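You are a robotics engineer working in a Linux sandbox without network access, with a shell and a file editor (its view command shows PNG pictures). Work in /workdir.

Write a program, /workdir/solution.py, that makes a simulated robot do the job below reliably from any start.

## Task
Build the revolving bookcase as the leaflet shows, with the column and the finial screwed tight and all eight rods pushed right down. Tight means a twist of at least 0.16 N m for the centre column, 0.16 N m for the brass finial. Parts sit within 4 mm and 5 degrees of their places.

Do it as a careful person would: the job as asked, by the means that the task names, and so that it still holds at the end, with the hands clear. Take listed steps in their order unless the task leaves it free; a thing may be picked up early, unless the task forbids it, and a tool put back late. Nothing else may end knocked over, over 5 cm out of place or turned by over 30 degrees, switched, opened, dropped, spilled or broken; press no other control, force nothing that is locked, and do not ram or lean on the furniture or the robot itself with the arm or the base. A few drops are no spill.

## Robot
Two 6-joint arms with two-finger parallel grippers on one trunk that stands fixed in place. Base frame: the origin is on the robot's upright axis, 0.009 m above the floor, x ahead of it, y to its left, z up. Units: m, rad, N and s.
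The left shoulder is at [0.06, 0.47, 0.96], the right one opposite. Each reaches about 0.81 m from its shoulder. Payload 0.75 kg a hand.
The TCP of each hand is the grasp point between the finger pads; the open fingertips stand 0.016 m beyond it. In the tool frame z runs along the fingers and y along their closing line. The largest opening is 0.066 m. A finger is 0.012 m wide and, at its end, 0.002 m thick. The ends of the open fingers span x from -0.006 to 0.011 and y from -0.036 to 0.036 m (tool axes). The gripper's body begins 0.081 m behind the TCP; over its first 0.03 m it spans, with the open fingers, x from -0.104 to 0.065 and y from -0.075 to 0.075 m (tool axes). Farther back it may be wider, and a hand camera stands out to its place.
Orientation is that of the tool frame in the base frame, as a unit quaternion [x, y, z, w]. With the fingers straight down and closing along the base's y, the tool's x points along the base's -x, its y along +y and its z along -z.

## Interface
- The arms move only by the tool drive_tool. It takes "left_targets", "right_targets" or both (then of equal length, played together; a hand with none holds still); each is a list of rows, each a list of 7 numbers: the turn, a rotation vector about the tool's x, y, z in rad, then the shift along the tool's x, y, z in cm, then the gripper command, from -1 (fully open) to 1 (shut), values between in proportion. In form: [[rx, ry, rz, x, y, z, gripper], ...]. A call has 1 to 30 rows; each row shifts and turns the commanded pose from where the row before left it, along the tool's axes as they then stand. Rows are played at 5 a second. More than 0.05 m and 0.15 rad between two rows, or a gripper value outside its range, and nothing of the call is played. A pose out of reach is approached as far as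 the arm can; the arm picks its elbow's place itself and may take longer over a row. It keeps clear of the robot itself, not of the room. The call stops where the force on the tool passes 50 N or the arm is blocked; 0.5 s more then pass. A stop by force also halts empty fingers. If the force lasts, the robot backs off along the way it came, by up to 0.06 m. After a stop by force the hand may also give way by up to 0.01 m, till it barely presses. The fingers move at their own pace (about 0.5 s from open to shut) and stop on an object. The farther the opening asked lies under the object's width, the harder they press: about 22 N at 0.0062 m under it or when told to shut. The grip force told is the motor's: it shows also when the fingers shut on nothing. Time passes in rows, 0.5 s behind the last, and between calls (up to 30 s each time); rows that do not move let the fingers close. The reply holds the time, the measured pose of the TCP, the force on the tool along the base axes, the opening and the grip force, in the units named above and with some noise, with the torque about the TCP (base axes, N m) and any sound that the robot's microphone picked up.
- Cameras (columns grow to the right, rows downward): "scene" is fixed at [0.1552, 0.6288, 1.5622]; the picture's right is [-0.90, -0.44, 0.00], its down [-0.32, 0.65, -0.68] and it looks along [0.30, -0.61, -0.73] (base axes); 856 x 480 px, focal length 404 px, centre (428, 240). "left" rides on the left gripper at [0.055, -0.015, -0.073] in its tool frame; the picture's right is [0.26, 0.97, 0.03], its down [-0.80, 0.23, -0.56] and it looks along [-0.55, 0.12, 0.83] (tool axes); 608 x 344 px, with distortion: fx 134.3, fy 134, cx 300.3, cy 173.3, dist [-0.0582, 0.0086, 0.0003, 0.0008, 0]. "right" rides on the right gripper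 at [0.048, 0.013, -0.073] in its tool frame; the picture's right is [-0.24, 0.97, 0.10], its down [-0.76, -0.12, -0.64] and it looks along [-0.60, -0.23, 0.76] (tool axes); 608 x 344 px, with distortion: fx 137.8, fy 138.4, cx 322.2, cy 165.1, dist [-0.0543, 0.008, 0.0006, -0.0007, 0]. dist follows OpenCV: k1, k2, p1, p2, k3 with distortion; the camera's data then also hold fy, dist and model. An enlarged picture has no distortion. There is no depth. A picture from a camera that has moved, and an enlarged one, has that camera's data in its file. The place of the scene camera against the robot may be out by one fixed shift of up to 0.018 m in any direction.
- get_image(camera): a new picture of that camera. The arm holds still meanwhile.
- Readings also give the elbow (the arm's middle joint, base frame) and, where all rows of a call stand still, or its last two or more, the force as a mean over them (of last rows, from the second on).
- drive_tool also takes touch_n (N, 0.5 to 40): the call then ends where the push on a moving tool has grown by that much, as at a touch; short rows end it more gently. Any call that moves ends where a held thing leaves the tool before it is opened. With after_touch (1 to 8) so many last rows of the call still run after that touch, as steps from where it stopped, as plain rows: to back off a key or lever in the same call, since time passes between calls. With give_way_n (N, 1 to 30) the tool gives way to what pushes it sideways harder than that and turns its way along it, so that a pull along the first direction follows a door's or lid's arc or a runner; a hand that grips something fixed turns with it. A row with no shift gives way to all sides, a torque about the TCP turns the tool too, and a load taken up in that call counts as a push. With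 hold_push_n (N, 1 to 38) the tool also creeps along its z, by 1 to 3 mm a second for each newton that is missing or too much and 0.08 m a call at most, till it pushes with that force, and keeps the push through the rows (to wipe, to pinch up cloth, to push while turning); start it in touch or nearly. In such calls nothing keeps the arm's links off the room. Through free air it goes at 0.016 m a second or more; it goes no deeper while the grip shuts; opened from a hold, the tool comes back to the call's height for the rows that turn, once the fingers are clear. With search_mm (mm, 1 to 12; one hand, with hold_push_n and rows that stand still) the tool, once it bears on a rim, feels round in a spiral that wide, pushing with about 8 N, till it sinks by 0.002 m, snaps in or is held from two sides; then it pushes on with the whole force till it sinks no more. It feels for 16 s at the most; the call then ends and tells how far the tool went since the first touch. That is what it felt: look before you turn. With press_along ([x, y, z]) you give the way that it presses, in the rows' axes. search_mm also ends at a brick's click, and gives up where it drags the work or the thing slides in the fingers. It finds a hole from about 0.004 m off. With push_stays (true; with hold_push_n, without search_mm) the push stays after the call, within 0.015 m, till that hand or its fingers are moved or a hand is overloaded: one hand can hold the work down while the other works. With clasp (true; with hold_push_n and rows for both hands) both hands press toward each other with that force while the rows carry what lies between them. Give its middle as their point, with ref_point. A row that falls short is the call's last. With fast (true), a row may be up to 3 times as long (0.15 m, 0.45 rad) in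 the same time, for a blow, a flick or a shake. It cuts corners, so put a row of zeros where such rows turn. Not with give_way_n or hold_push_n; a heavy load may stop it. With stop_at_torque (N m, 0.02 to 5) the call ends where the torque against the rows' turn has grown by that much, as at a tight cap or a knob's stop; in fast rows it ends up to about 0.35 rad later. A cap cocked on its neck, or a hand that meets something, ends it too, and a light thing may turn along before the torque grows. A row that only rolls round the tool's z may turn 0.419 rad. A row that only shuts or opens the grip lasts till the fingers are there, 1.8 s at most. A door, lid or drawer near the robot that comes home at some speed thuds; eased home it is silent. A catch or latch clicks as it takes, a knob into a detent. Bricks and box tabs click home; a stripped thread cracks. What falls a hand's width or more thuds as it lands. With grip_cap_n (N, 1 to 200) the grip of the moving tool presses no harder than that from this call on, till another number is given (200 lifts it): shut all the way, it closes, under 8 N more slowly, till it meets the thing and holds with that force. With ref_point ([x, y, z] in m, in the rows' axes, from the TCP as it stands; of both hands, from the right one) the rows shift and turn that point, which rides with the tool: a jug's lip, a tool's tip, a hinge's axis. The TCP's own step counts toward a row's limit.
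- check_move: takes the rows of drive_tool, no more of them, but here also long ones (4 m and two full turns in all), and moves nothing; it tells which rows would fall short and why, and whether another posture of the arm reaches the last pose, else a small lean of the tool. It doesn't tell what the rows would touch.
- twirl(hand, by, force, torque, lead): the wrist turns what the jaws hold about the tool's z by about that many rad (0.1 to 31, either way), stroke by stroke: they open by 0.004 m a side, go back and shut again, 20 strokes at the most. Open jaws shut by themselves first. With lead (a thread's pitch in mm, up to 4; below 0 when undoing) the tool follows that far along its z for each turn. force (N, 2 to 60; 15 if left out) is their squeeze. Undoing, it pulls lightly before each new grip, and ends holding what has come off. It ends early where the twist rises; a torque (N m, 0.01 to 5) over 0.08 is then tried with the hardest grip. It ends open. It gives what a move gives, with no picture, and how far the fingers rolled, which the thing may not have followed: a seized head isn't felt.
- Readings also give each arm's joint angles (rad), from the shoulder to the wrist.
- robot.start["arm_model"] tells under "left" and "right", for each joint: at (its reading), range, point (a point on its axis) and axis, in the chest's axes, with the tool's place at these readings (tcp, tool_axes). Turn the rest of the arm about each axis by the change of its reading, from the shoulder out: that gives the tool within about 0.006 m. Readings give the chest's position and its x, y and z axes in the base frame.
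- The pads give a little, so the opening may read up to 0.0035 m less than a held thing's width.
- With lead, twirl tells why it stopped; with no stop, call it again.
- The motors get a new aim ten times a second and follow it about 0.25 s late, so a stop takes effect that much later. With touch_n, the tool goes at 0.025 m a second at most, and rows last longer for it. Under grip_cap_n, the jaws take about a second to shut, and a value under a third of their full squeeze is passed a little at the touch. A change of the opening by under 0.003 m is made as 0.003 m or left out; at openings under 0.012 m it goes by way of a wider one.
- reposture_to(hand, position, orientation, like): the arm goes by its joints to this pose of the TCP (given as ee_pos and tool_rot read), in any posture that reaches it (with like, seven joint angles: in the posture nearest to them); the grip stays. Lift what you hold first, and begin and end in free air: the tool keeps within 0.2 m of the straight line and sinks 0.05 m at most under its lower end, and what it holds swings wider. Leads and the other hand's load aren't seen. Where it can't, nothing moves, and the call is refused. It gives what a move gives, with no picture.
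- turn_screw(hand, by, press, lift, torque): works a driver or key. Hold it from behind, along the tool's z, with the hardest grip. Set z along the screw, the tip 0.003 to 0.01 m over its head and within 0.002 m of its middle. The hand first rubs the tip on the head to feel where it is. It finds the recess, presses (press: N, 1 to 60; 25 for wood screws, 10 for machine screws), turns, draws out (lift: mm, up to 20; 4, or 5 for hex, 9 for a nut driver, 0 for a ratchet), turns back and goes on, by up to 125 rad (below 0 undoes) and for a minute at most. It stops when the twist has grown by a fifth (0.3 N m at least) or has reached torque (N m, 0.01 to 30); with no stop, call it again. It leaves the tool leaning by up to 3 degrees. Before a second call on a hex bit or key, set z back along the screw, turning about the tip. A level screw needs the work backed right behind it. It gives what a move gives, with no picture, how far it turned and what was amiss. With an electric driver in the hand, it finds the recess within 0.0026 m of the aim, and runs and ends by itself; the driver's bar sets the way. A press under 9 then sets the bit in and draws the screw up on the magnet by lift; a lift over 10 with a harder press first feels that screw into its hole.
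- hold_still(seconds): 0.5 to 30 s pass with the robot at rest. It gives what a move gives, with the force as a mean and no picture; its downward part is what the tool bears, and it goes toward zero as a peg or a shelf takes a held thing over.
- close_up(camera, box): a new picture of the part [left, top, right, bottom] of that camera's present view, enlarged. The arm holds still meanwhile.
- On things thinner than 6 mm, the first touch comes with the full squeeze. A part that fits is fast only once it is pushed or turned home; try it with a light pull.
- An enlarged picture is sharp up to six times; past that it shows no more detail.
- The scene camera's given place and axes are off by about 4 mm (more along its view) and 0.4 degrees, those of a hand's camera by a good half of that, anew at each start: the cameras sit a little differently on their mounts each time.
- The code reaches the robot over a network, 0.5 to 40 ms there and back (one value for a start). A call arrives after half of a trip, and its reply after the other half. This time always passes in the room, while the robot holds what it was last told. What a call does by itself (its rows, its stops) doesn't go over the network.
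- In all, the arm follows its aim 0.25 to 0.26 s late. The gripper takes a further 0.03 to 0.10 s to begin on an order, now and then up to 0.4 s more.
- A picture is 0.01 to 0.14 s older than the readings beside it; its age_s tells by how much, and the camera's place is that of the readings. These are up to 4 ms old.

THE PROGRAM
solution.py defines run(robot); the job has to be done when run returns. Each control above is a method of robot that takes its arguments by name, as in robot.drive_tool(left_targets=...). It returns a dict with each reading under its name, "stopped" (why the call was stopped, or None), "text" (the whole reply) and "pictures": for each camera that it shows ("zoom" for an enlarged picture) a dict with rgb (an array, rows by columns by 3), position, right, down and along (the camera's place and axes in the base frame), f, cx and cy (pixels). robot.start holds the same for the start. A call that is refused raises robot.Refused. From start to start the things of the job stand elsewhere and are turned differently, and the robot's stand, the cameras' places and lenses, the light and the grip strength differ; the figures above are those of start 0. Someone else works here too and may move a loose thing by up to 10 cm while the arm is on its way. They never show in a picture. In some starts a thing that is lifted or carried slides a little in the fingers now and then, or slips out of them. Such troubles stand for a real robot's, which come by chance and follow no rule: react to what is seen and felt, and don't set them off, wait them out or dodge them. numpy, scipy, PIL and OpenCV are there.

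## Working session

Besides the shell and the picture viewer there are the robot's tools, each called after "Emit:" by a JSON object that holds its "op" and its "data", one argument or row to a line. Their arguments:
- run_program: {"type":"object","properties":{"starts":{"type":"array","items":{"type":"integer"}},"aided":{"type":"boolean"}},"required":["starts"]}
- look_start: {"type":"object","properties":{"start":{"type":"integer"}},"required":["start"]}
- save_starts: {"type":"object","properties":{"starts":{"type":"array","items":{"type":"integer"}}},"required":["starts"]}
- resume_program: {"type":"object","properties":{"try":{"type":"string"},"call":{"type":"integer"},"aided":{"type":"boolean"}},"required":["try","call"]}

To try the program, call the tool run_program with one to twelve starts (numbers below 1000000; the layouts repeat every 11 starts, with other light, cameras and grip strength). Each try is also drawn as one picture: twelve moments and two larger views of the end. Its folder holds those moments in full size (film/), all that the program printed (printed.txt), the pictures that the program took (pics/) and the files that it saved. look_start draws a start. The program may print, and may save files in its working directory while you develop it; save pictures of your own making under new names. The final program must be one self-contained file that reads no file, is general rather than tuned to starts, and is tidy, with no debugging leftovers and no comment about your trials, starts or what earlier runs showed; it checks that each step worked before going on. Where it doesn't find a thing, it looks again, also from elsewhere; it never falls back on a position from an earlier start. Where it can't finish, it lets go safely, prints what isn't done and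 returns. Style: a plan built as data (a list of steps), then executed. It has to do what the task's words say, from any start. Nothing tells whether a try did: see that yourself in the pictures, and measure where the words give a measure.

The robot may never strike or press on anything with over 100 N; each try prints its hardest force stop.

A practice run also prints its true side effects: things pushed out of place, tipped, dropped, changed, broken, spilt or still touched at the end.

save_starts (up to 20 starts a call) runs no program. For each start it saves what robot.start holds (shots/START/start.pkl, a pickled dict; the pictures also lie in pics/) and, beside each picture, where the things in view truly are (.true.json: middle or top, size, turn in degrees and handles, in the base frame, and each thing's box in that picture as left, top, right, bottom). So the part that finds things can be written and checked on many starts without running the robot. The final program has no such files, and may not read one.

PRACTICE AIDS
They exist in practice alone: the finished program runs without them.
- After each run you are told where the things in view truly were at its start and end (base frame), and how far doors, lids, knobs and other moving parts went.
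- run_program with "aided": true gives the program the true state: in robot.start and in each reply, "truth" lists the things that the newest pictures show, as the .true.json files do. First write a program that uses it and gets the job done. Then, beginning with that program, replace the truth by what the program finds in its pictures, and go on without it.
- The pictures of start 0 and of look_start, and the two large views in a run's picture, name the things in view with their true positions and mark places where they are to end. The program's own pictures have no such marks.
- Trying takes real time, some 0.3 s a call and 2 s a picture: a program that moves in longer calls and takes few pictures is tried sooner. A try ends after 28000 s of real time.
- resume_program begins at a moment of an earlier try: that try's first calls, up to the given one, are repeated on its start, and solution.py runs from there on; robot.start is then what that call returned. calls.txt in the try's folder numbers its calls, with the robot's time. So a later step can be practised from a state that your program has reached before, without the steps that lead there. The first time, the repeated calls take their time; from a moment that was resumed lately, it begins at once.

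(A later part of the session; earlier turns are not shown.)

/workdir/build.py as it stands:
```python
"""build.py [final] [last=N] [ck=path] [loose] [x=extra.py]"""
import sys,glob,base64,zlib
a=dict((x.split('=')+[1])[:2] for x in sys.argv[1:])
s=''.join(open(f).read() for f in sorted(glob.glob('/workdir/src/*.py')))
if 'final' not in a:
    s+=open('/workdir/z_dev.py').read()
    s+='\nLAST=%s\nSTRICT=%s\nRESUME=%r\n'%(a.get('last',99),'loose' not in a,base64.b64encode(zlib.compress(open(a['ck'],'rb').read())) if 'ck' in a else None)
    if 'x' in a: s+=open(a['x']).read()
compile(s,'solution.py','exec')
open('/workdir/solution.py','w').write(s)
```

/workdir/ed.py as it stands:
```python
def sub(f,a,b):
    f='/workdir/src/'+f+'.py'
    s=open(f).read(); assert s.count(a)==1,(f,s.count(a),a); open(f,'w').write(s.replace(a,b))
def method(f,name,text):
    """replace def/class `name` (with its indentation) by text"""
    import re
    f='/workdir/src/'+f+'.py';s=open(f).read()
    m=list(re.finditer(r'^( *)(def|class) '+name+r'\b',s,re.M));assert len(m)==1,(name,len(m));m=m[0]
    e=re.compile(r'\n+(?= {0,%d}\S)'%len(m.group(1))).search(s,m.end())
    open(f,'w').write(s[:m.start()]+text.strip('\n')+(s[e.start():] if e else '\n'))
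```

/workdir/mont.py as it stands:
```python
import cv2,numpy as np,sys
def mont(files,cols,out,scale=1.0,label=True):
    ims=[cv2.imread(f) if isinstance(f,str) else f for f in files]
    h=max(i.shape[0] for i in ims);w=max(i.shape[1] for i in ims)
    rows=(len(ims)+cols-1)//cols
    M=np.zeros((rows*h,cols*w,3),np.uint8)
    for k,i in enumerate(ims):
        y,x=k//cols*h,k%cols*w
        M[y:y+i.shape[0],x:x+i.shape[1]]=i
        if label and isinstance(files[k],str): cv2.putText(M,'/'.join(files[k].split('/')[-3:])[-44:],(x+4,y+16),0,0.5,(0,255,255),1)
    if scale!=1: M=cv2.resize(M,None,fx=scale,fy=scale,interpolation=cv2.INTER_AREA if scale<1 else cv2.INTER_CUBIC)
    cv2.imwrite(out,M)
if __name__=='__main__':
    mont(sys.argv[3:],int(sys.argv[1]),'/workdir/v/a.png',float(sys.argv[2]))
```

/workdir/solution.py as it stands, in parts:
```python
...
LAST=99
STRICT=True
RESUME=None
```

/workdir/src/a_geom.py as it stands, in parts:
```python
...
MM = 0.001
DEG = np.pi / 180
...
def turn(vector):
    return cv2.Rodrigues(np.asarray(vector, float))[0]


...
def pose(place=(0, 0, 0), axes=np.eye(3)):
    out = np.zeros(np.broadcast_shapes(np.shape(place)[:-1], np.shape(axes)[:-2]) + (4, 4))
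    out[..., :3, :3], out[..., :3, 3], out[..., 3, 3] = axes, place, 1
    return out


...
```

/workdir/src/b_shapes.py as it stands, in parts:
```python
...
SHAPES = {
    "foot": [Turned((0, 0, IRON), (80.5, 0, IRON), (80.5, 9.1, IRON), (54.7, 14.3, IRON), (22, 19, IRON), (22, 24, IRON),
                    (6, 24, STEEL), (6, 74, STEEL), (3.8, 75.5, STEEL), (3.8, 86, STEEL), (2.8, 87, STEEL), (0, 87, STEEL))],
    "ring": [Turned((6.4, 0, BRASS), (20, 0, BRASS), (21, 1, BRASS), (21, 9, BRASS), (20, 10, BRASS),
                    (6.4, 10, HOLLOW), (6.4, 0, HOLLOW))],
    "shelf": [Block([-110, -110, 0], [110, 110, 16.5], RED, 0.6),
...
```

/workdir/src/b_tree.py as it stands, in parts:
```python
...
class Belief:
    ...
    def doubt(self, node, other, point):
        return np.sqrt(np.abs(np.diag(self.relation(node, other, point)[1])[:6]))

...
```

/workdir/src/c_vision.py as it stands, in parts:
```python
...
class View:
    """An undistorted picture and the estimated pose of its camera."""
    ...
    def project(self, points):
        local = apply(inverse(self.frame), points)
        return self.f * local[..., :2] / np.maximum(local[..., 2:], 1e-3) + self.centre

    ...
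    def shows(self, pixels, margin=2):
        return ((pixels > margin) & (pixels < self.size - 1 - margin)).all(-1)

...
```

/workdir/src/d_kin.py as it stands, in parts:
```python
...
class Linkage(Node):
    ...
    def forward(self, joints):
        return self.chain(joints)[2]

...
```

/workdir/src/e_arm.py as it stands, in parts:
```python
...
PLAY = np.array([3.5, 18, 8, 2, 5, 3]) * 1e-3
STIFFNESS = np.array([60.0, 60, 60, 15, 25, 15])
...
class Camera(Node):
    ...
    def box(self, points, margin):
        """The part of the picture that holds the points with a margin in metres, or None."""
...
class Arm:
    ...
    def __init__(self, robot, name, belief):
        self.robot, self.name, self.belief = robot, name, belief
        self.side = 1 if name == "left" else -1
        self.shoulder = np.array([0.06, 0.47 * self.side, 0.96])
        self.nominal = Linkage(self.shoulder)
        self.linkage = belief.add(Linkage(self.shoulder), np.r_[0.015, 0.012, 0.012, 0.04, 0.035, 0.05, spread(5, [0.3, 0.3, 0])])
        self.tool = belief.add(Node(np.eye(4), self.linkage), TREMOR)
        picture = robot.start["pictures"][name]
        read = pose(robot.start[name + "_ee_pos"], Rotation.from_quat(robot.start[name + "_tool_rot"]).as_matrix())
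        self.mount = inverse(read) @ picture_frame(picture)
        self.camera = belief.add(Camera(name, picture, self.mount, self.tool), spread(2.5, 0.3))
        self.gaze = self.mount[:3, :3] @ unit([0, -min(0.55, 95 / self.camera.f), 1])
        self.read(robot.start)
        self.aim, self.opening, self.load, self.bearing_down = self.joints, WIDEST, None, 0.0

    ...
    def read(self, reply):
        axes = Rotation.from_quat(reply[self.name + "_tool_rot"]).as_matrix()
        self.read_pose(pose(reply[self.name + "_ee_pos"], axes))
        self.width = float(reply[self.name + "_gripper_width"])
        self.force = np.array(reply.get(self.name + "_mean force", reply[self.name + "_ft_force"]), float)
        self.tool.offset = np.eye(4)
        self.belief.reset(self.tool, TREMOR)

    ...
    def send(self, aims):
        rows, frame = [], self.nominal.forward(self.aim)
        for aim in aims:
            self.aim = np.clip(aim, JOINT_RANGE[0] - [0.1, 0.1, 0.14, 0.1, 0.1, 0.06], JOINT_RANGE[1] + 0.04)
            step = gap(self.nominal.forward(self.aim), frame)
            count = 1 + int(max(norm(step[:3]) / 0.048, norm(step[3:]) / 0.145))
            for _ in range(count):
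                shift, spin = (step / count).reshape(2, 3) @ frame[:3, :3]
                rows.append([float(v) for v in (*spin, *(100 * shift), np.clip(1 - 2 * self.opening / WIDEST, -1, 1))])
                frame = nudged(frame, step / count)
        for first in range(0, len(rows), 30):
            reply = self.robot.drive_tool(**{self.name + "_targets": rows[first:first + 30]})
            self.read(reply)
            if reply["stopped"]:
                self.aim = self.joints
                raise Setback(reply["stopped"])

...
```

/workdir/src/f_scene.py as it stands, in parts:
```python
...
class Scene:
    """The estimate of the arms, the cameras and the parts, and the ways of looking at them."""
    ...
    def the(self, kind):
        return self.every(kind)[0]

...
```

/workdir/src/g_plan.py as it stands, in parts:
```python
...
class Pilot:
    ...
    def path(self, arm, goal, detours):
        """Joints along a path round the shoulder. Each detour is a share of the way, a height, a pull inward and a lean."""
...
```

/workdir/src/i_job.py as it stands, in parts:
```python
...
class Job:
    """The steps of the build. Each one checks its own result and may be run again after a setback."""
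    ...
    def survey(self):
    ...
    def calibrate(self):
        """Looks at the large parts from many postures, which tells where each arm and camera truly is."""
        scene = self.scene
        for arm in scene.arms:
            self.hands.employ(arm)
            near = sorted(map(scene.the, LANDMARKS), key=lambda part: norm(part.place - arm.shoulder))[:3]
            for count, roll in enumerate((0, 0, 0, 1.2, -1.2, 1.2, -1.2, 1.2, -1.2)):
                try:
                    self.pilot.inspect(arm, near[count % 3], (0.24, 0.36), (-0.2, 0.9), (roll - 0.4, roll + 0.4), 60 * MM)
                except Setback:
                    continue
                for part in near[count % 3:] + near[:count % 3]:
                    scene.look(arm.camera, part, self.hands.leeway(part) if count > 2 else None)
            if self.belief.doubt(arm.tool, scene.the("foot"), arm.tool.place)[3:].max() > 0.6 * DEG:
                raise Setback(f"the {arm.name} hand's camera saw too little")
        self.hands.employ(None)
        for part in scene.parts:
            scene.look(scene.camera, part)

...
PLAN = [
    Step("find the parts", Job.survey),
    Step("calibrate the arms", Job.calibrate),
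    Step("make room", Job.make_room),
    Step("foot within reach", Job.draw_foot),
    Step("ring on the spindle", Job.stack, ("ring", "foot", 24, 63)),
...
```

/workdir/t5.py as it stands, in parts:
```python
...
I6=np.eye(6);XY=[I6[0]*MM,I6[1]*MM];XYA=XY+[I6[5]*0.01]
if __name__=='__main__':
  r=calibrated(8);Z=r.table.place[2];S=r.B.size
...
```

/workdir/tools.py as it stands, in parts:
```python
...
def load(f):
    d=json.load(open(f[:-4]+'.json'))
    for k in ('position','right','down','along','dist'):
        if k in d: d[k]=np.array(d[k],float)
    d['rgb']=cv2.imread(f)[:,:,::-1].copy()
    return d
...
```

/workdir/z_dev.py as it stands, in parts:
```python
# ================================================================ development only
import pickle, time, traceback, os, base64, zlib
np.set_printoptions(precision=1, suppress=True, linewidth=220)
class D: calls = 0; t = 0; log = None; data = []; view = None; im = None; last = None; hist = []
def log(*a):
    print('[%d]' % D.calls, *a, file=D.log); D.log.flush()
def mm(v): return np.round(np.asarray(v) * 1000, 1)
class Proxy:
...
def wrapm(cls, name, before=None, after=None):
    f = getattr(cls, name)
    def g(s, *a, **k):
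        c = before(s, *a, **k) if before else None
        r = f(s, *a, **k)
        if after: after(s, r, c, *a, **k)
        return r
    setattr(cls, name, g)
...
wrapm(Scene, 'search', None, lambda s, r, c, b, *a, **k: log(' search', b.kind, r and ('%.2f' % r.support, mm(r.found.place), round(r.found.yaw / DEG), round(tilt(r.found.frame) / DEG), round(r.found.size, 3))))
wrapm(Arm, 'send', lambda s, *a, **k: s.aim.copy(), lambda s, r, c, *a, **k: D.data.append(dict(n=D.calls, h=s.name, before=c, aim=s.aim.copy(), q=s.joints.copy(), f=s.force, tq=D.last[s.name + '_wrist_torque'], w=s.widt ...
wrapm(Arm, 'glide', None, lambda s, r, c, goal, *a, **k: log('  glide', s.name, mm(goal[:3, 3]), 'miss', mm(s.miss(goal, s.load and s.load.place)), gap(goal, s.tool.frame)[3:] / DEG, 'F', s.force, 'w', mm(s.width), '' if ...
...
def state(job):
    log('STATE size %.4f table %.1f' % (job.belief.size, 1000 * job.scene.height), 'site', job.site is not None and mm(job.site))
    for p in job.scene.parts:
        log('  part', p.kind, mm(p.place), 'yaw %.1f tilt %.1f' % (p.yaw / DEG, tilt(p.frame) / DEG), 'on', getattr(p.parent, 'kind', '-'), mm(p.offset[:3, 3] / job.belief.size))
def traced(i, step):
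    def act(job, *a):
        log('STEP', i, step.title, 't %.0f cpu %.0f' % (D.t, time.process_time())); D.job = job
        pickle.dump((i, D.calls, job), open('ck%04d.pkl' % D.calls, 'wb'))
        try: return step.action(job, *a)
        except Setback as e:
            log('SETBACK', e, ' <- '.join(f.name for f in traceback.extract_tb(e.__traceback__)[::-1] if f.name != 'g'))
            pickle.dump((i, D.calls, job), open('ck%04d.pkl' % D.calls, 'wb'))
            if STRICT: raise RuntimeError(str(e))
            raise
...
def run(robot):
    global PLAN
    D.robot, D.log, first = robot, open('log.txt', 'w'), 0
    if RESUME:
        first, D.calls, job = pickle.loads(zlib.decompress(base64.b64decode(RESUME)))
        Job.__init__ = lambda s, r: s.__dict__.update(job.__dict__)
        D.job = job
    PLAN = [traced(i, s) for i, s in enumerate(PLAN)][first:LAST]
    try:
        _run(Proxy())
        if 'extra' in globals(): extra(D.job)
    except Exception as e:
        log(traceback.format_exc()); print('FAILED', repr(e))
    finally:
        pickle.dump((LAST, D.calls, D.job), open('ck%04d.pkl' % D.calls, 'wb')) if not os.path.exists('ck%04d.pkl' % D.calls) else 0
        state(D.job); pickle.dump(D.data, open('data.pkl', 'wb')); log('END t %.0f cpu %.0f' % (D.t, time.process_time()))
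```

```bash
cd /workdir && python3 - <<'EOF'
s=open('z_dev.py').read()
s=s.replace("def mm(v)","""class Pk(pickle.Pickler):
    def persistent_id(s, o):
        if isinstance(o, type) and globals().get(o.__name__) is o and o.__name__ not in ('Rotation', 'ConvexHull'): return o.__name__
        if type(o) is list:
            for k, v in SHAPES.items():
                if v is o: return 'SHAPES[%r]' % k
class Upk(pickle.Unpickler):
    def persistent_load(s, n): return eval(n)
def checkpoint(i, job):
    with open('ck%04d.pkl' % D.calls, 'wb') as f: Pk(f).dump((i, D.calls, job))
def mm(v)""").replace("pickle.dump((i, D.calls, job), open('ck%04d.pkl' % D.calls, 'wb'))","checkpoint(i, job)").replace("pickle.dump((LAST, D.calls, D.job), open('ck%04d.pkl' % D.calls, 'wb'))","checkpoint(first + len(PLAN), D.job)").replace("pickle.loads(zlib.decompress(base64.b64decode(RESUME)))","Upk(io.BytesIO(zlib.decompress(base64.b64decode(RESUME)))).load()").replace("base64, zlib","base64, zlib, io")
open('z_dev.py','w').write(s)
EOF
cat > fake.py <<'EOF'
"""fake.py CK... : plays the plan from a checkpoint on an ideal robot without pictures (planner test)"""
import sys,glob,os
src=''.join(open(f).read() for f in sorted(glob.glob('/workdir/src/*.py')))+open('/workdir/z_dev.py').read()
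open('/tmp/fake_src.py','w').write(src)
exec(compile(src,'/tmp/fake_src.py','exec'),globals())
PLAY[:]=1e-6; STIFFNESS[:]=1e9; STRICT=True
class Fake:
    class Refused(Exception): pass
    def __init__(s,job): s.job=job;s.F={a.name:a.nominal.forward(a.joints) for a in job.scene.arms};s.w={'left':.066,'right':.066};s.t=0
    def drive_tool(s,**k):
        for h in s.F:
            for r in k.get(h+'_targets',[]):
                s.F[h]=s.F[h]@pose(np.array(r[3:6])/100,turn(r[:3]));s.w[h]=(1-r[6])*.033 or D.width;s.t+=.2
        s.t+=.5;o=dict(stopped=None,text='',time=s.t)
        for h,F in s.F.items(): o.update({h+'_ee_pos':F[:3,3],h+'_tool_rot':Rotation.from_matrix(F[:3,:3]).as_quat(),h+'_gripper_width':s.w[h],h+'_ft_force':[0,0,0],h+'_wrist_torque':[0,0,0]})
        return o
D.width=0
wrapm(Hands,'seize',lambda s,part,move,*a,**k:setattr(D,'width',move.handle.width*MM*part.size))
def blind():
    Scene.view=lambda *a,**k:None
    Scene.observe=lambda *a,**k:0.9
if os.path.exists('/workdir/fake_extra.py'): exec(open('/workdir/fake_extra.py').read())
if __name__=='__main__':
  blind()
  for ck in sys.argv[1:]:
    first,D.calls,job=Upk(open('/workdir/'+ck,'rb')).load()
    d='/tmp/fake/'+ck.split('/')[-2];os.makedirs(d,exist_ok=True);os.chdir(d);D.log=open('log.txt','w')
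    for a in job.scene.arms: a.aim=a.joints
    D.robot=Fake(job);t=time.process_time()
    try:
        for i,s in list(enumerate(PLAN))[first:]: traced(i,s).action(job,*s.arguments)
        print(ck,'ok',D.calls,'cpu %.0f'%(time.process_time()-t),mm(job.site))
    except Exception as e:
        print(ck,i,s.title,repr(e),job.site is not None and mm(job.site));log(traceback.format_exc())
        if not isinstance(e,RuntimeError): print(traceback.format_exc()[-900:]);break
    state(job)
EOF
cat > t8.py <<'EOF'
from fake import *
# survey with stored pictures, then blind
for n in sys.argv[1:]:
    st,out,tr=pickle.load(open(f'/workdir/runs/010_start{n}/out.pkl','rb'))
    d=f'/workdir/ck/s{n}';os.makedirs(d,exist_ok=True);os.chdir(d);D.log=open('log.txt','w');D.calls=0
    class R0: start=st
    D.robot=R0;job=Job(Proxy());D.robot=Fake(job)
    def view(s,camera,points,margin=0):
        V=[View(o['pic'],camera) for o in out[:4]]
        camera.box(points,.01)
        return max(V,key=lambda v:v.shows(v.project(points)).mean()*(1 if len(points)<500 else 10)+v.f/3000)
    Scene.view=view
    try: job.survey()
    except Setback as e: print(n,e);continue
    D.calls=0;checkpoint(2,job);print(n,len(job.bare),job.bare.min(0)*100,job.bare.max(0)*100)
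EOF
time python3 t8.py 0 && cat ck/s0/log.txt && python3 fake.py ck/s0/ck0000.pkl
```

```text
0 3422 [ 20.  -73.   73.6] [67.  65.  73.6]
[1]  travel left [  80.9  230.9 1020. ] miss [ 0. -0.  0.] q [-85. -22. 120.  -0.  82.   0.] cpu 0.0
[3]  travel right [  80.9 -230.9 1020. ] miss [0. 0. 0.] q [ 85. -22. 120.  -0.  82.   0.] cpu 0.0
[3]  search shelf ('0.94', array([349.7, 268.3, 738. ]), 4, 0, np.float64(0.953))
[3]    obs scene shelf 0.96 (0.96 n362 s1.4) [-1.3  1.  -2.3] [0. 0. 0.]
[3]  search top ('0.88', array([ 324.6, -342.7,  737.9]), -3, 0, np.float64(0.955))
[3]    obs scene top 0.89 (0.89 n289 s0.6) [-0.2 -0.8  0. ] [0.  0.  0.1]
[3]  search rack ('0.78', array([565.1, 242.2, 737.9]), 100, 0, np.float64(0.955))
[3]    obs scene rack 0.59 (0.59 n123 s0.1) [ 0.9 -0.5  0. ] [-0.  -0.   0.1]
[3]  search stand ('0.82', array([ 538.7, -327.1,  737.8]), 103, 0, np.float64(0.956))
[3]    obs scene stand 0.87 (0.87 n130 s0.7) [-0.2 -1.6 -0.1] [ 0.  0. -0.]
[3]  search foot ('0.91', array([ 518.5, -104.8,  737.8]), 0, 0, np.float64(0.953))
[3]    obs scene foot 0.53 (0.53 n182 s1.6) [0. 0. 0.] [0. 0. 0.]
[3]  search column ('0.93', array([461.3,  59.2, 755.7]), -9, 90, np.float64(0.953))
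[3]    obs scene column 0.93 (0.93 n80 s0.2) [ 0.8 -1.8  0.1] [ 0.  0. -0.]
[3]  search ring ('0.95', array([268.4,  -9.3, 737.9]), 0, 0, np.float64(0.941))
[3]    obs scene ring 0.95 (0.95 n56 s0.6) [ 0.2 -1.3  0. ] [ 0.  0. -0.]
[3]  search finial ('0.76', array([ 295.7, -167.1,  737.8]), 0, 0, np.float64(0.951))
[3]    obs scene finial 0.91 (0.91 n77 s0.7) [ 0.2 -1.2  0. ] [ 0. -0.  0.]
ck/s0/ck0000.pkl ok 108 cpu 2 [338.8 -32.  735.8]
real	0m11.999s
user	0m14.899s
sys	0m0.112s
```

```bash
cd /workdir && sed -i "s/np.set_printoptions(precision=1, suppress=True, linewidth=220)/np.set_printoptions(precision=1, suppress=True, linewidth=220, legacy='1.25')/" z_dev.py && python3 build.py && (python3 t8.py 1 2 3 4 5 6 7 8 9 10; python3 fake.py ck/s*/ck0000.pkl)
```

```text
1 3007 [ 23.  -60.   73.9] [67.  77.  73.9]
2 3694 [ 24.  -78.   73.8] [67.  77.  73.8]
3 3429 [ 20.  -51.   73.7] [67.  77.  73.7]
4 3541 [ 25.  -77.   73.7] [67.  77.  73.7]
5 3307 [ 20.  -78.   73.7] [67.  57.  73.7]
6 the shelf is nowhere to be seen
7 4005 [ 20.  -78.   73.8] [67.  73.  73.8]
8 3516 [ 24.  -48.   73.7] [67.  77.  73.7]
9 3140 [ 22.  -69.   73.8] [67.  77.  73.8]
10 3584 [ 22.  -70.   73.7] [67.  77.  73.7]
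ck/s0/ck0000.pkl ok 108 cpu 1 [338.8 -32.  735.8]
ck/s1/ck0000.pkl ok 95 cpu 2 [352.7  40.  738.8]
ck/s10/ck0000.pkl ok 92 cpu 1 [340.1 -32.  737.1]
ck/s2/ck0000.pkl ok 62 cpu 1 [339.2 -32.  737.5]
ck/s3/ck0000.pkl ok 77 cpu 1 [335.8 -28.  737.1]
ck/s4/ck0000.pkl ok 76 cpu 1 [338.5  32.  736.8]
ck/s5/ck0000.pkl ok 94 cpu 1 [340.5 -32.  736.5]
ck/s7/ck0000.pkl ok 97 cpu 3 [351.3  40.  738.1]
ck/s8/ck0000.pkl ok 108 cpu 1 [346.4 -36.  736.6]
ck/s9/ck0000.pkl ok 110 cpu 6 [341.9 -32.  738.3]
```

Emit:
{"op": "run_program", "data": {
  "starts": [0,8]
}}

```text
start 0: the program ran to its end; ended at 64 s after 49 calls; force stops 0; side effects: none; picture: runs/013_start0/film.png
truly, at the start (base frame, m): bookcase foot middle [0.53, -0.109, 0.774], turned 161.0 degrees; bearing ring middle [0.274, -0.015, 0.735], turned -139.0 degrees; grooved shelf middle [0.351, 0.274, 0.75], turned -85.0 degrees; partition middle [0.539, 0.309, 0.815], turned -80.0 degrees; partition middle [0.585, 0.318, 0.815], turned -80.0 degrees; partition middle [0.563, 0.175, 0.815], turned -80.0 degrees; partition middle [0.609, 0.183, 0.815], turned -80.0 degrees; top board middle [0.333, -0.352, 0.744], turned -92.0 degrees; gallery rod middle [0.514, -0.269, 0.828], turned -77.0 degrees; gallery rod middle [0.558, -0.259, 0.828], turned -77.0 degrees; gallery rod middle [0.525, -0.316, 0.828], turned -77.0 degrees; gallery rod middle [0.569, -0.306, 0.828], turned -77.0 degrees; gallery rod middle [0.537, -0.364, 0.828], turned -77.0 degrees; gallery rod middle [0.58, -0.354, 0.828], turned -77.0 degrees; gallery rod middle [0.548, -0.412, 0.828], turned -77.0 degrees; gallery rod middle [0.591, -0.401, 0.828], turned -77.0 degrees
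truly, at the end (base frame, m): bookcase foot middle [0.53, -0.109, 0.774], turned 161.0 degrees; bearing ring middle [0.274, -0.015, 0.735], turned -139.0 degrees; grooved shelf middle [0.351, 0.274, 0.75], turned -85.0 degrees; partition middle [0.539, 0.309, 0.815], turned -80.0 degrees; partition middle [0.585, 0.318, 0.815], turned -80.0 degrees; partition middle [0.563, 0.175, 0.815], turned -80.0 degrees; partition middle [0.609, 0.183, 0.815], turned -80.0 degrees; top board middle [0.333, -0.352, 0.744], turned -92.0 degrees; gallery rod middle [0.514, -0.269, 0.828], turned -77.0 degrees; gallery rod middle [0.558, -0.259, 0.828], turned -77.0 degrees; gallery rod middle [0.525, -0.316, 0.828], turned -77.0 degrees; gallery rod middle [0.569, -0.306, 0.828], turned -77.0 degrees; gallery rod middle [0.537, -0.364, 0.828], turned -77.0 degrees; gallery rod middle [0.58, -0.354, 0.828], turned -77.0 degrees; gallery rod middle [0.548, -0.412, 0.828], turned -77.0 degrees; gallery rod middle [0.591, -0.401, 0.828], turned -77.0 degrees
FAILED RuntimeError("the left hand's camera saw too little")

start 8: the program ran to its end; ended at 61 s after 51 calls; force stops 0; side effects: none; picture: runs/013_start8/film.png
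truly, at the start (base frame, m): bookcase foot middle [0.536, -0.03, 0.784], turned -30.0 degrees; bearing ring middle [0.336, -0.144, 0.745], turned -148.0 degrees; grooved shelf middle [0.346, 0.267, 0.76], turned -90.0 degrees; partition middle [0.523, 0.365, 0.826], turned -88.0 degrees; partition middle [0.571, 0.366, 0.826], turned -88.0 degrees; partition middle [0.527, 0.225, 0.826], turned -88.0 degrees; partition middle [0.575, 0.226, 0.826], turned -88.0 degrees; top board middle [0.328, -0.32, 0.754], turned -86.0 degrees; gallery rod middle [0.498, -0.233, 0.84], turned -77.0 degrees; gallery rod middle [0.543, -0.223, 0.84], turned -77.0 degrees; gallery rod middle [0.509, -0.282, 0.84], turned -77.0 degrees; gallery rod middle [0.554, -0.272, 0.84], turned -77.0 degrees; gallery rod middle [0.52, -0.331, 0.84], turned -77.0 degrees; gallery rod middle [0.565, -0.321, 0.84], turned -77.0 degrees; gallery rod middle [0.531, -0.379, 0.84], turned -77.0 degrees; gallery rod middle [0.576, -0.369, 0.84], turned -77.0 degrees
truly, at the end (base frame, m): bookcase foot middle [0.536, -0.03, 0.784], turned -30.0 degrees; bearing ring middle [0.336, -0.144, 0.745], turned -148.0 degrees; grooved shelf middle [0.346, 0.267, 0.76], turned -90.0 degrees; partition middle [0.523, 0.365, 0.826], turned -88.0 degrees; partition middle [0.571, 0.366, 0.826], turned -88.0 degrees; partition middle [0.527, 0.225, 0.826], turned -88.0 degrees; partition middle [0.575, 0.226, 0.826], turned -88.0 degrees; top board middle [0.328, -0.32, 0.754], turned -86.0 degrees; gallery rod middle [0.498, -0.233, 0.84], turned -77.0 degrees; gallery rod middle [0.543, -0.223, 0.84], turned -77.0 degrees; gallery rod middle [0.509, -0.282, 0.84], turned -77.0 degrees; gallery rod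 middle [0.554, -0.272, 0.84], turned -77.0 degrees; gallery rod middle [0.52, -0.331, 0.84], turned -77.0 degrees; gallery rod middle [0.565, -0.321, 0.84], turned -77.0 degrees; gallery rod middle [0.531, -0.379, 0.84], turned -77.0 degrees; gallery rod middle [0.576, -0.369, 0.84], turned -77.0 degrees
FAILED RuntimeError("the left hand's camera saw too little")
```

```bash
cd /workdir; sed -n '1,2p;19,62p' runs/013_start8/log.txt | cut -c1-130; python3 - <<'EOF'
from fake import *
for f in ('runs/013_start8/ck0051.pkl','runs/013_start0/ck0049.pkl'):
    _,_,job=Upk(open(f,'rb')).load();a=job.scene.arms[0]
    for k in ('foot','shelf'):
        d=job.belief.doubt(a.tool,job.scene.the(k),a.tool.place);print(mm(d[:3]),(d[3:]/DEG).round(2).tolist())
    print(a.linkage.zero/DEG)
EOF
```

```text
[0] STEP 0 find the parts t 0 cpu 0
[1]  travel left [  80.9  230.9 1020. ] miss [ 1.5  0.2 -0.3] q [-86. -22. 120.   1.  82.  -1.] cpu 0.0
[16]    obs scene finial 0.68 (0.68 n102 s0.6) [ 0.   0.4 -0. ] [-0. -0.  0.]
[17] STEP 1 calibrate the arms t 12 cpu 11
[18]  travel left [ 325.2  291.8 1016.4] miss [0.5 1.9 2.1] q [-34.  -6. 106.  -1.  81.  34.] cpu 0.0
[19]    obs left shelf 0.97 (0.97 n306 s1.0) [ 2.5 -2.2  3.1] [ 0.   0.  -0.1]
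[20]    obs left rack 0.66 (0.66 n112 s1.5) [-0.2  0.4  0.3] [ 0.  -0.  -0.1]
[21]    obs left foot 0.52 (0.52 n263 s2.8) [0. 0. 0.] [0. 0. 0.]
[22]  travel left [441.4 415.2 976.1] miss [ 1.7 -1.7  5.1] q [  5.  -2. 115. -33.  55.  63.] cpu 0.0
[23]    obs left rack 0.55 (0.55 n184 s0.6) [-0.7  0.6 -0.7] [ 0. -0.  0.]
[24]    obs left foot 0.78 (0.78 n77 s1.3) [ 0.4 -1.8 -1.4] [-0.   0.   0.1]
[25]    obs left shelf 0.89 (0.89 n165 s2.3) [ 0.5 -1.5  2.8] [ 0.   0.  -0.1]
[26]  travel left [487.2  40.5 975.4] miss [-0.9  0.8  5.7] q [-43.  43.  43.  -5.  77.  11.] cpu 0.0
[27]    obs left foot 0.93 (0.93 n269 s0.6) [ 0.6 -0.6 -0.4] [-0.  0.  0.]
[27]    obs shelf out of sight
[28]    obs left rack 0.40 (0.40 n50 s3.7) [0. 0. 0.] [0. 0. 0.]
[29]  travel left [347.9 281.4 985.1] miss [ 1.1 -1.5  0.3] q [-32.   1. 103.  -1.  79.  39.] cpu 0.0
[30]    obs left shelf 0.97 (0.97 n337 s0.7) [ 0.  -0.  -0.6] [-0.  0.  0.]
[31]    obs left rack 0.68 (0.68 n107 s0.7) (0.65 n106 s0.3) [-0.   0.1 -0.1] [-0.  0. -0.]
[32]    obs left foot 0.78 (0.78 n340 s2.0) [ 0.   0.3 -0.3] [ 0. -0. -0.]
[33]  travel left [ 480.   272.2 1003.4] miss [0.1 1.1 1. ] q [-27.  14.  84.   6.  71. -85.] cpu 0.0
[34]    obs left rack 0.63 (0.63 n90 s1.0) (0.63 n90 s0.3) [-0.4 -0.3 -0.1] [ 0. -0.  0.]
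[34]    obs foot out of sight
[35]    obs left shelf 0.88 (0.88 n277 s2.1) [ 0.6  0.8 -1.3] [ 0.  0. -0.]
[37]  travel left [447.7  72.5 955.3] miss [-0.5 -1.1  5.2] q [-46.  21.  90.   5.  34.  80.] cpu 0.0
[38]    obs left foot 0.87 (0.87 n260 s1.0) [-0.3 -0.2  0.5] [ 0.  -0.  -0.1]
[39]    obs left shelf hidden (0.00 n0 s0.0) [0. 0. 0.] [0. 0. 0.]
[39]    obs rack out of sight
[40]  travel left [312.7 276.1 996.7] miss [ 0.1 -0.7 -2.5] q [-36.  -9. 112.  -2.  72. -45.] cpu 0.0
[41]    obs left shelf 0.98 (0.98 n335 s1.1) [-0.1 -0.2  0.5] [ 0. -0. -0.]
[42]    obs left rack 0.67 (0.67 n134 s0.8) (0.69 n131 s0.2) [ 0.   0.1 -0.2] [-0.  0. -0.]
[43]    obs left foot 0.80 (0.80 n117 s1.5) [-0.2 -0.1  0.4] [-0.   0.   0.1]
[44]  travel left [391.9 190.6 958.4] miss [-0.9  4.2 -0.6] q [-56.  20.  91.  39.  79. -44.] cpu 0.0
[45]    obs left rack 0.74 (0.74 n164 s1.6) (0.72 n164 s0.3) [-0.2 -0.   0.1] [0. 0. 0.]
[46]    obs left foot 0.90 (0.90 n19 s1.1) [ 0.  -0.2 -0.1] [-0.   0.   0.1]
[47]    obs left shelf 0.97 (0.97 n91 s1.0) [-0.   0.1 -0.2] [0. 0. 0.]
[48]  travel left [457.2  35.8 982.7] miss [-2.1 -2.1  3.7] q [-46.  32.  62.  -2.  62. -59.] cpu 0.0
[49]    obs left foot 0.92 (0.92 n246 s0.5) [ 0.  -0.1  0. ] [-0.  0.  0.]
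[50]    obs left shelf 0.90 (0.90 n158 s0.7) [-0.  -0.  -0.1] [-0. -0.  0.]
[51]    obs left rack 0.78 (0.78 n94 s0.8) [-0.1 -0.   0.1] [-0.  0. -0.]
[51] SETBACK the left hand's camera saw too little calibrate <- act
[51] Traceback (most recent call last):
  File "solution.py", line 1783, in act
    try: return step.action(job, *a)
                ~~~~~~~~~~~^^^^^^^^^
  File "solution.py", line 1599, in calibrate
[4.7 5.1 0.8] [0.11, 0.12, 3.97]
[0.4 0.3 0.8] [0.11, 0.12, 0.28]
[-0.2 -0.   0.3  0.1 -0.4  0.6]
[6.5 6.5 0.9] [0.19, 0.13, 3.97]
[0.6 0.4 0.9] [0.19, 0.13, 0.24]
[-1.1  0.4  0.   2.2 -0.  -1.5]
```

```bash
cd /workdir && python3 - <<'EOF'
from ed import *
sub('i_job','doubt(arm.tool, scene.the("foot"), arm.tool.place)','doubt(arm.tool, near[0], arm.tool.place)')
EOF
cat > o.sh <<'EOF'
#!/bin/bash
# o.sh RUNDIR COLS SCALE n n n...
d=runs/$1; c=$2; s=$3; shift 3; rm -f v/a.png
python3 mont.py $c $s $(for n in "$@"; do printf "$d/o%04d.jpg " $n; done)
EOF
chmod +x o.sh; ./o.sh 013_start8 2 0.8 20 21 23 28; python3 build.py
```

```text
(no output)
```

View /workdir/v/a.png

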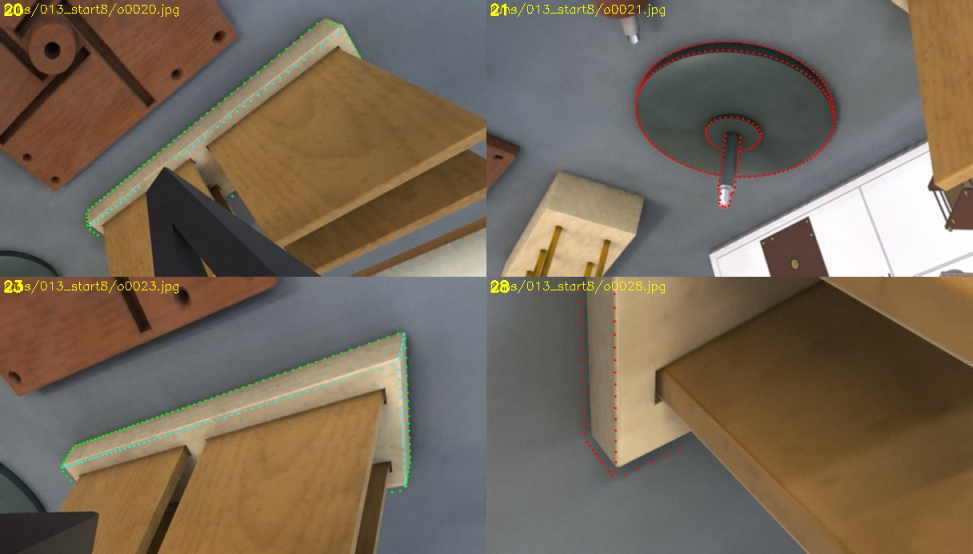

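Emit:
{"op": "run_program", "data": {
  "starts": [0,8]
}}

```text
start 0: the program ran to its end; ended at 153 s after 141 calls; force stops 0; side effects: rv finial on the floor; picture: runs/014_start0/film.png
truly, at the start (base frame, m): bookcase foot middle [0.53, -0.109, 0.774], turned 161.0 degrees; bearing ring middle [0.274, -0.015, 0.735], turned -139.0 degrees; grooved shelf middle [0.351, 0.274, 0.75], turned -85.0 degrees; partition middle [0.539, 0.309, 0.815], turned -80.0 degrees; partition middle [0.585, 0.318, 0.815], turned -80.0 degrees; partition middle [0.563, 0.175, 0.815], turned -80.0 degrees; partition middle [0.609, 0.183, 0.815], turned -80.0 degrees; top board middle [0.333, -0.352, 0.744], turned -92.0 degrees; gallery rod middle [0.514, -0.269, 0.828], turned -77.0 degrees; gallery rod middle [0.558, -0.259, 0.828], turned -77.0 degrees; gallery rod middle [0.525, -0.316, 0.828], turned -77.0 degrees; gallery rod middle [0.569, -0.306, 0.828], turned -77.0 degrees; gallery rod middle [0.537, -0.364, 0.828], turned -77.0 degrees; gallery rod middle [0.58, -0.354, 0.828], turned -77.0 degrees; gallery rod middle [0.548, -0.412, 0.828], turned -77.0 degrees; gallery rod middle [0.591, -0.401, 0.828], turned -77.0 degrees
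truly, at the end (base frame, m): bookcase foot middle [0.53, -0.109, 0.774], turned 161.0 degrees; bearing ring middle [0.274, -0.015, 0.735], turned -139.0 degrees; grooved shelf middle [0.351, 0.274, 0.75], turned -85.0 degrees; partition middle [0.539, 0.309, 0.815], turned -80.0 degrees; partition middle [0.585, 0.318, 0.815], turned -80.0 degrees; partition middle [0.563, 0.175, 0.815], turned -80.0 degrees; partition middle [0.609, 0.183, 0.815], turned -80.0 degrees; top board middle [0.333, -0.352, 0.744], turned -92.0 degrees; gallery rod middle [0.514, -0.269, 0.828], turned -77.0 degrees; gallery rod middle [0.558, -0.259, 0.828], turned -77.0 degrees; gallery rod middle [0.525, -0.316, 0.828], turned -77.0 degrees; gallery rod middle [0.569, -0.306, 0.828], turned -77.0 degrees; gallery rod middle [0.537, -0.364, 0.828], turned -77.0 degrees; gallery rod middle [0.58, -0.354, 0.828], turned -77.0 degrees; gallery rod middle [0.548, -0.412, 0.828], turned -77.0 degrees; gallery rod middle [0.591, -0.401, 0.828], turned -77.0 degrees
FAILED RuntimeError('the finial is not where it was')

start 8: the program ran to its end; ended at 277 s after 243 calls; force stops 0; side effects: none; picture: runs/014_start8/film.png
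truly, at the start (base frame, m): bookcase foot middle [0.536, -0.03, 0.784], turned -30.0 degrees; bearing ring middle [0.336, -0.144, 0.745], turned -148.0 degrees; grooved shelf middle [0.346, 0.267, 0.76], turned -90.0 degrees; partition middle [0.523, 0.365, 0.826], turned -88.0 degrees; partition middle [0.571, 0.366, 0.826], turned -88.0 degrees; partition middle [0.527, 0.225, 0.826], turned -88.0 degrees; partition middle [0.575, 0.226, 0.826], turned -88.0 degrees; top board middle [0.328, -0.32, 0.754], turned -86.0 degrees; gallery rod middle [0.498, -0.233, 0.84], turned -77.0 degrees; gallery rod middle [0.543, -0.223, 0.84], turned -77.0 degrees; gallery rod middle [0.509, -0.282, 0.84], turned -77.0 degrees; gallery rod middle [0.554, -0.272, 0.84], turned -77.0 degrees; gallery rod middle [0.52, -0.331, 0.84], turned -77.0 degrees; gallery rod middle [0.565, -0.321, 0.84], turned -77.0 degrees; gallery rod middle [0.531, -0.379, 0.84], turned -77.0 degrees; gallery rod middle [0.576, -0.369, 0.84], turned -77.0 degrees
truly, at the end (base frame, m): bookcase foot middle [0.481, -0.042, 0.784], turned -37.0 degrees; bearing ring middle [0.264, -0.138, 0.745], turned -133.0 degrees; grooved shelf middle [0.346, 0.267, 0.76], turned -90.0 degrees; partition middle [0.523, 0.365, 0.826], turned -88.0 degrees; partition middle [0.571, 0.366, 0.826], turned -88.0 degrees; partition middle [0.527, 0.225, 0.826], turned -88.0 degrees; partition middle [0.575, 0.226, 0.826], turned -88.0 degrees; top board middle [0.328, -0.32, 0.754], turned -86.0 degrees; gallery rod middle [0.498, -0.233, 0.84], turned -77.0 degrees; gallery rod middle [0.543, -0.223, 0.84], turned -77.0 degrees; gallery rod middle [0.509, -0.282, 0.84], turned -77.0 degrees; gallery rod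 middle [0.554, -0.272, 0.84], turned -77.0 degrees; gallery rod middle [0.52, -0.331, 0.84], turned -77.0 degrees; gallery rod middle [0.565, -0.321, 0.84], turned -77.0 degrees; gallery rod middle [0.531, -0.379, 0.84], turned -77.0 degrees; gallery rod middle [0.576, -0.369, 0.84], turned -77.0 degrees
FAILED RuntimeError('stopped in row 20 (right hand): the held thing left the tool; the commanded pose is now the measured one')
```

```bash
cd /workdir; cat > l.sh <<'EOF'
#!/bin/bash
# l.sh RUNDIR FROM TO [grep -E pattern]
awk -v a=$2 -v b=$3 '/^\[/{n=substr($1,2)+0; if(n>=a&&n<=b&&$2!="part"&&$2!="Traceback")print}' runs/$1/log.txt | grep -E "${4:-.}" | sed -E 's/ +/ /g; s/\[ /[/g; s/ \]/]/g; s/-0\.([] ])/0\1/g; s/\.([] ])/\1/g; s/ \[0 0 0\]//g; s/0\.([0-9])/.\1/g' | sed -E 's/([0-9])\.\./\1./g' | cut -c1-170
EOF
sed -i 's#s/0\\.(\[0-9\])/.\\1/g#s/([^0-9])0\\.([0-9])/\\1.\\2/g#' l.sh; chmod +x l.sh; ./l.sh 014_start0 112 141; ./l.sh 014_start8 228 243; ls runs/014_start0/o01[34]*; python3 mont.py 2 0.6 $(ls runs/014_start0/o01[34]* | tail -4)
```

```text
[112] obs right finial .64 (.64 n203 s.8) (.63 n204 s.7)
[113] glide right [302 -173.5 775.6] miss [.8 .2 .6] [.3 -.1 .2] F [.3 1 1.2] w 54.0 
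[114] obs right finial .63 (.63 n231 s1.0) (.62 n232 s.9) [0 0 .1]
[115] glide right [302 -173.4 750.6] miss [-2.1 -.6 .1] [-.3 .2 -.1] F [.2 -.1 1.1] w 54.0 
[116] glide right [302 -173.4 750.6] miss [.3 .9 .2] [.3 -.3 -.2] F [1.2 .6 -2.3] w 54.0 
[117] glide right [302 -173.4 750.6] miss [.5 -.7 .6] [-.1 .1 .2] F [2.1 1.6 -1.5] w 54.0 
[118] glide right [302 -173.4 750.6] miss [1 1.2 0] [0 0 .4] F [2.8 2.3 -2.5] w 54.0 
[119] glide right [302 -173.4 750.6] miss [-2 -1 -.5] [-.2 .3 0] F [-1.5 -3.1 1.5] w 54.0 
[120] glide right [302 -173.4 750.6] miss [1.5 -1.1 .7] [.2 -.2 -.1] F [.3 .4 1.6] w 54.0 
[121] glide right [302 -173.4 750.6] miss [.1 -.4 .1] [0 0 -.2] F [2.1 2.1 -1.8] w 54.0 
[122] jaws right 27.7 moved [.5 -.4 0] F [1.8 1.8 -.2]
[123] glide right [302.3 -173.5 800.5] miss [-.2 1.6 1.4] [.2 -.1 .4] F [-.6 -.2 -3.8] w 27.7 
[124] glide right [302.3 -173.5 800.5] miss [-.1 .2 -.8] [0 .1 -.5] F [.8 .5 -3.2] w 27.7 
[125] obs right finial .59 (.59 n155 s1.4) (.60 n153 s.6) [.4 .5 -.3] [1.8 -1.9 0]
[126] obs scene finial .82 (.82 n26 s.8) [-.2 -.1 .2] [0 .1 0]
[127] travel right [363.5 -561.1 780.4] miss [2.6 -6.5 4.8] q [-18 20 125 6 39 -5] cpu .0
[128] obs right finial .68 (.68 n156 s1.4) (.65 n156 s.4) [-.2 0 .1] [-.3 -.2 0]
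[129] obs scene finial .91 (.91 n38 s.6) [0 .1 0]
[130] glide right [363.8 -561.2 762.2] miss [1.1 -2 3.2] [-.2 -.3 0] F [-1.2 0 .7] w 27.7 
[131] glide right [363.8 -561.2 762.2] miss [0 .7 .6] [0 -.1 .6] F [-.8 .1 -4] w 27.7 
[132] obs right finial .65 (.65 n159 s1.2) (.66 n159 s.7) [-.1 0 .2] [-.1 -.1 0]
[133] obs scene finial .95 (.95 n37 s.7) [-.1 0 0]
[134] glide right [363.9 -561.3 754] miss [1.6 -1.4 1.5] [-.2 -.2 -.4] F [.3 -.4 .5] w 27.7 
[135] glide right [363.9 -561.3 754] miss [1.3 -.4 .6] [0 -.2 -.1] F [.6 -.2 -2.8] w 27.7 
[136] glide right [363.9 -561.3 747] miss [-2.7 1.2 -2.6] [.2 .1 .3] F [-2.8 1.4 6.4] w 27.7 contact
[138] ! drive_tool {} ['heard: thud, thud']
[138] jaws right 53.7 moved [.6 -.3 -.1] F [-.7 .4 2.4]
[139] glide right [367.4 -562.8 799.5] miss [-1 1.7 -.8] [.3 -.2 .3] F [-.2 -.2 -2.7] w 53.7 
[140] obs right finial .00 (.00 n166 s.0) (.00 n166 s.0)
[141] obs scene finial .00 (.00 n75 s.0) (.00 n75 s.0)
[141] SETBACK the finial is not where it was confirm <- set_down <- make_room <- act
[141] STATE size .9729 table 730.8 site [341.8 -32 730.7]
[141] END t 153 cpu 16
[228] travel right [531.9 -28.6 854] miss [-.1 .5 8.1] q [44 56 42 -3 61 -3] cpu .0
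[229] obs right foot .91 (.91 n249 s1.3) [.1 0 -.1] [0 0 -.1]
[230] glide right [532 -28.7 854] miss [-2.8 3.3 4.1] [.8 -.2 -.1] F [-2.5 -1.9 -1.7] w 43.8 
[231] glide right [532 -28.7 854] miss [.2 .9 3] [.3 0 0] F [5.4 5 -.2] w 43.8 
[232] obs right foot .94 (.94 n255 s.8) [.1 .1 0]
[233] glide right [532.1 -28.6 824.4] miss [-.7 -1.2 -5.1] [-.5 .3 .1] F [1.9 .2 .9] w 43.8 
[234] glide right [532.1 -28.6 824.4] miss [1.8 1.4 3.6] [.6 -.6 0] F [-3.7 -4 -.7] w 43.8 
[235] glide right [532.1 -28.6 824.4] miss [-.3 -.6 2] [-.1 .4 0] F [5.9 5.7 -1.2] w 43.8 
[236] obs right foot .88 (.88 n222 s1.2)
[237] glide right [532.1 -28.6 794.9] miss [.7 0 -3.7] [-.3 -.1 .1] F [-2.2 -1.8 .8] w 43.8 
[238] glide right [532.1 -28.6 794.9] miss [-.4 -2.9 -4.8] [0 .3 -.3] F [-5.4 -4.8 1.5] w 43.8 
[239] glide right [532.1 -28.6 794.9] miss [-.1 .7 3.9] [-.1 -.2 .5] F [5.4 6 -.9] w 43.8 
[240] glide right [532.1 -28.6 794.9] miss [-.6 -1.3 -1.8] [0 .1 -.2] F [4.4 2.8 -.9] w 43.8 
[241] glide right [532.1 -28.6 794.9] miss [.1 -.5 1.2] [.1 .1 -.2] F [5.9 6.4 -.6] w 43.8 
[242] jaws right 11.6 moved [0 -.7 -1.1] F [5.6 5.9 -.2]
[243] ! drive_tool {} ['stopped in row 20 (right hand): the held thing left the tool; the commanded pose is now the measured one']
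[243] SETBACK stopped in row 20 (right hand): the held thing left the tool; the commanded pose is now the measured one send <- follow <- glide <- draw_foot <- act
[243] STATE size 1.0011 table 738.4 site [346.1 -36 738.4]
[243] END t 277 cpu 18
runs/014_start0/o0132.jpg
runs/014_start0/o0133.jpg
runs/014_start0/o0140.jpg
runs/014_start0/o0141.jpg
```

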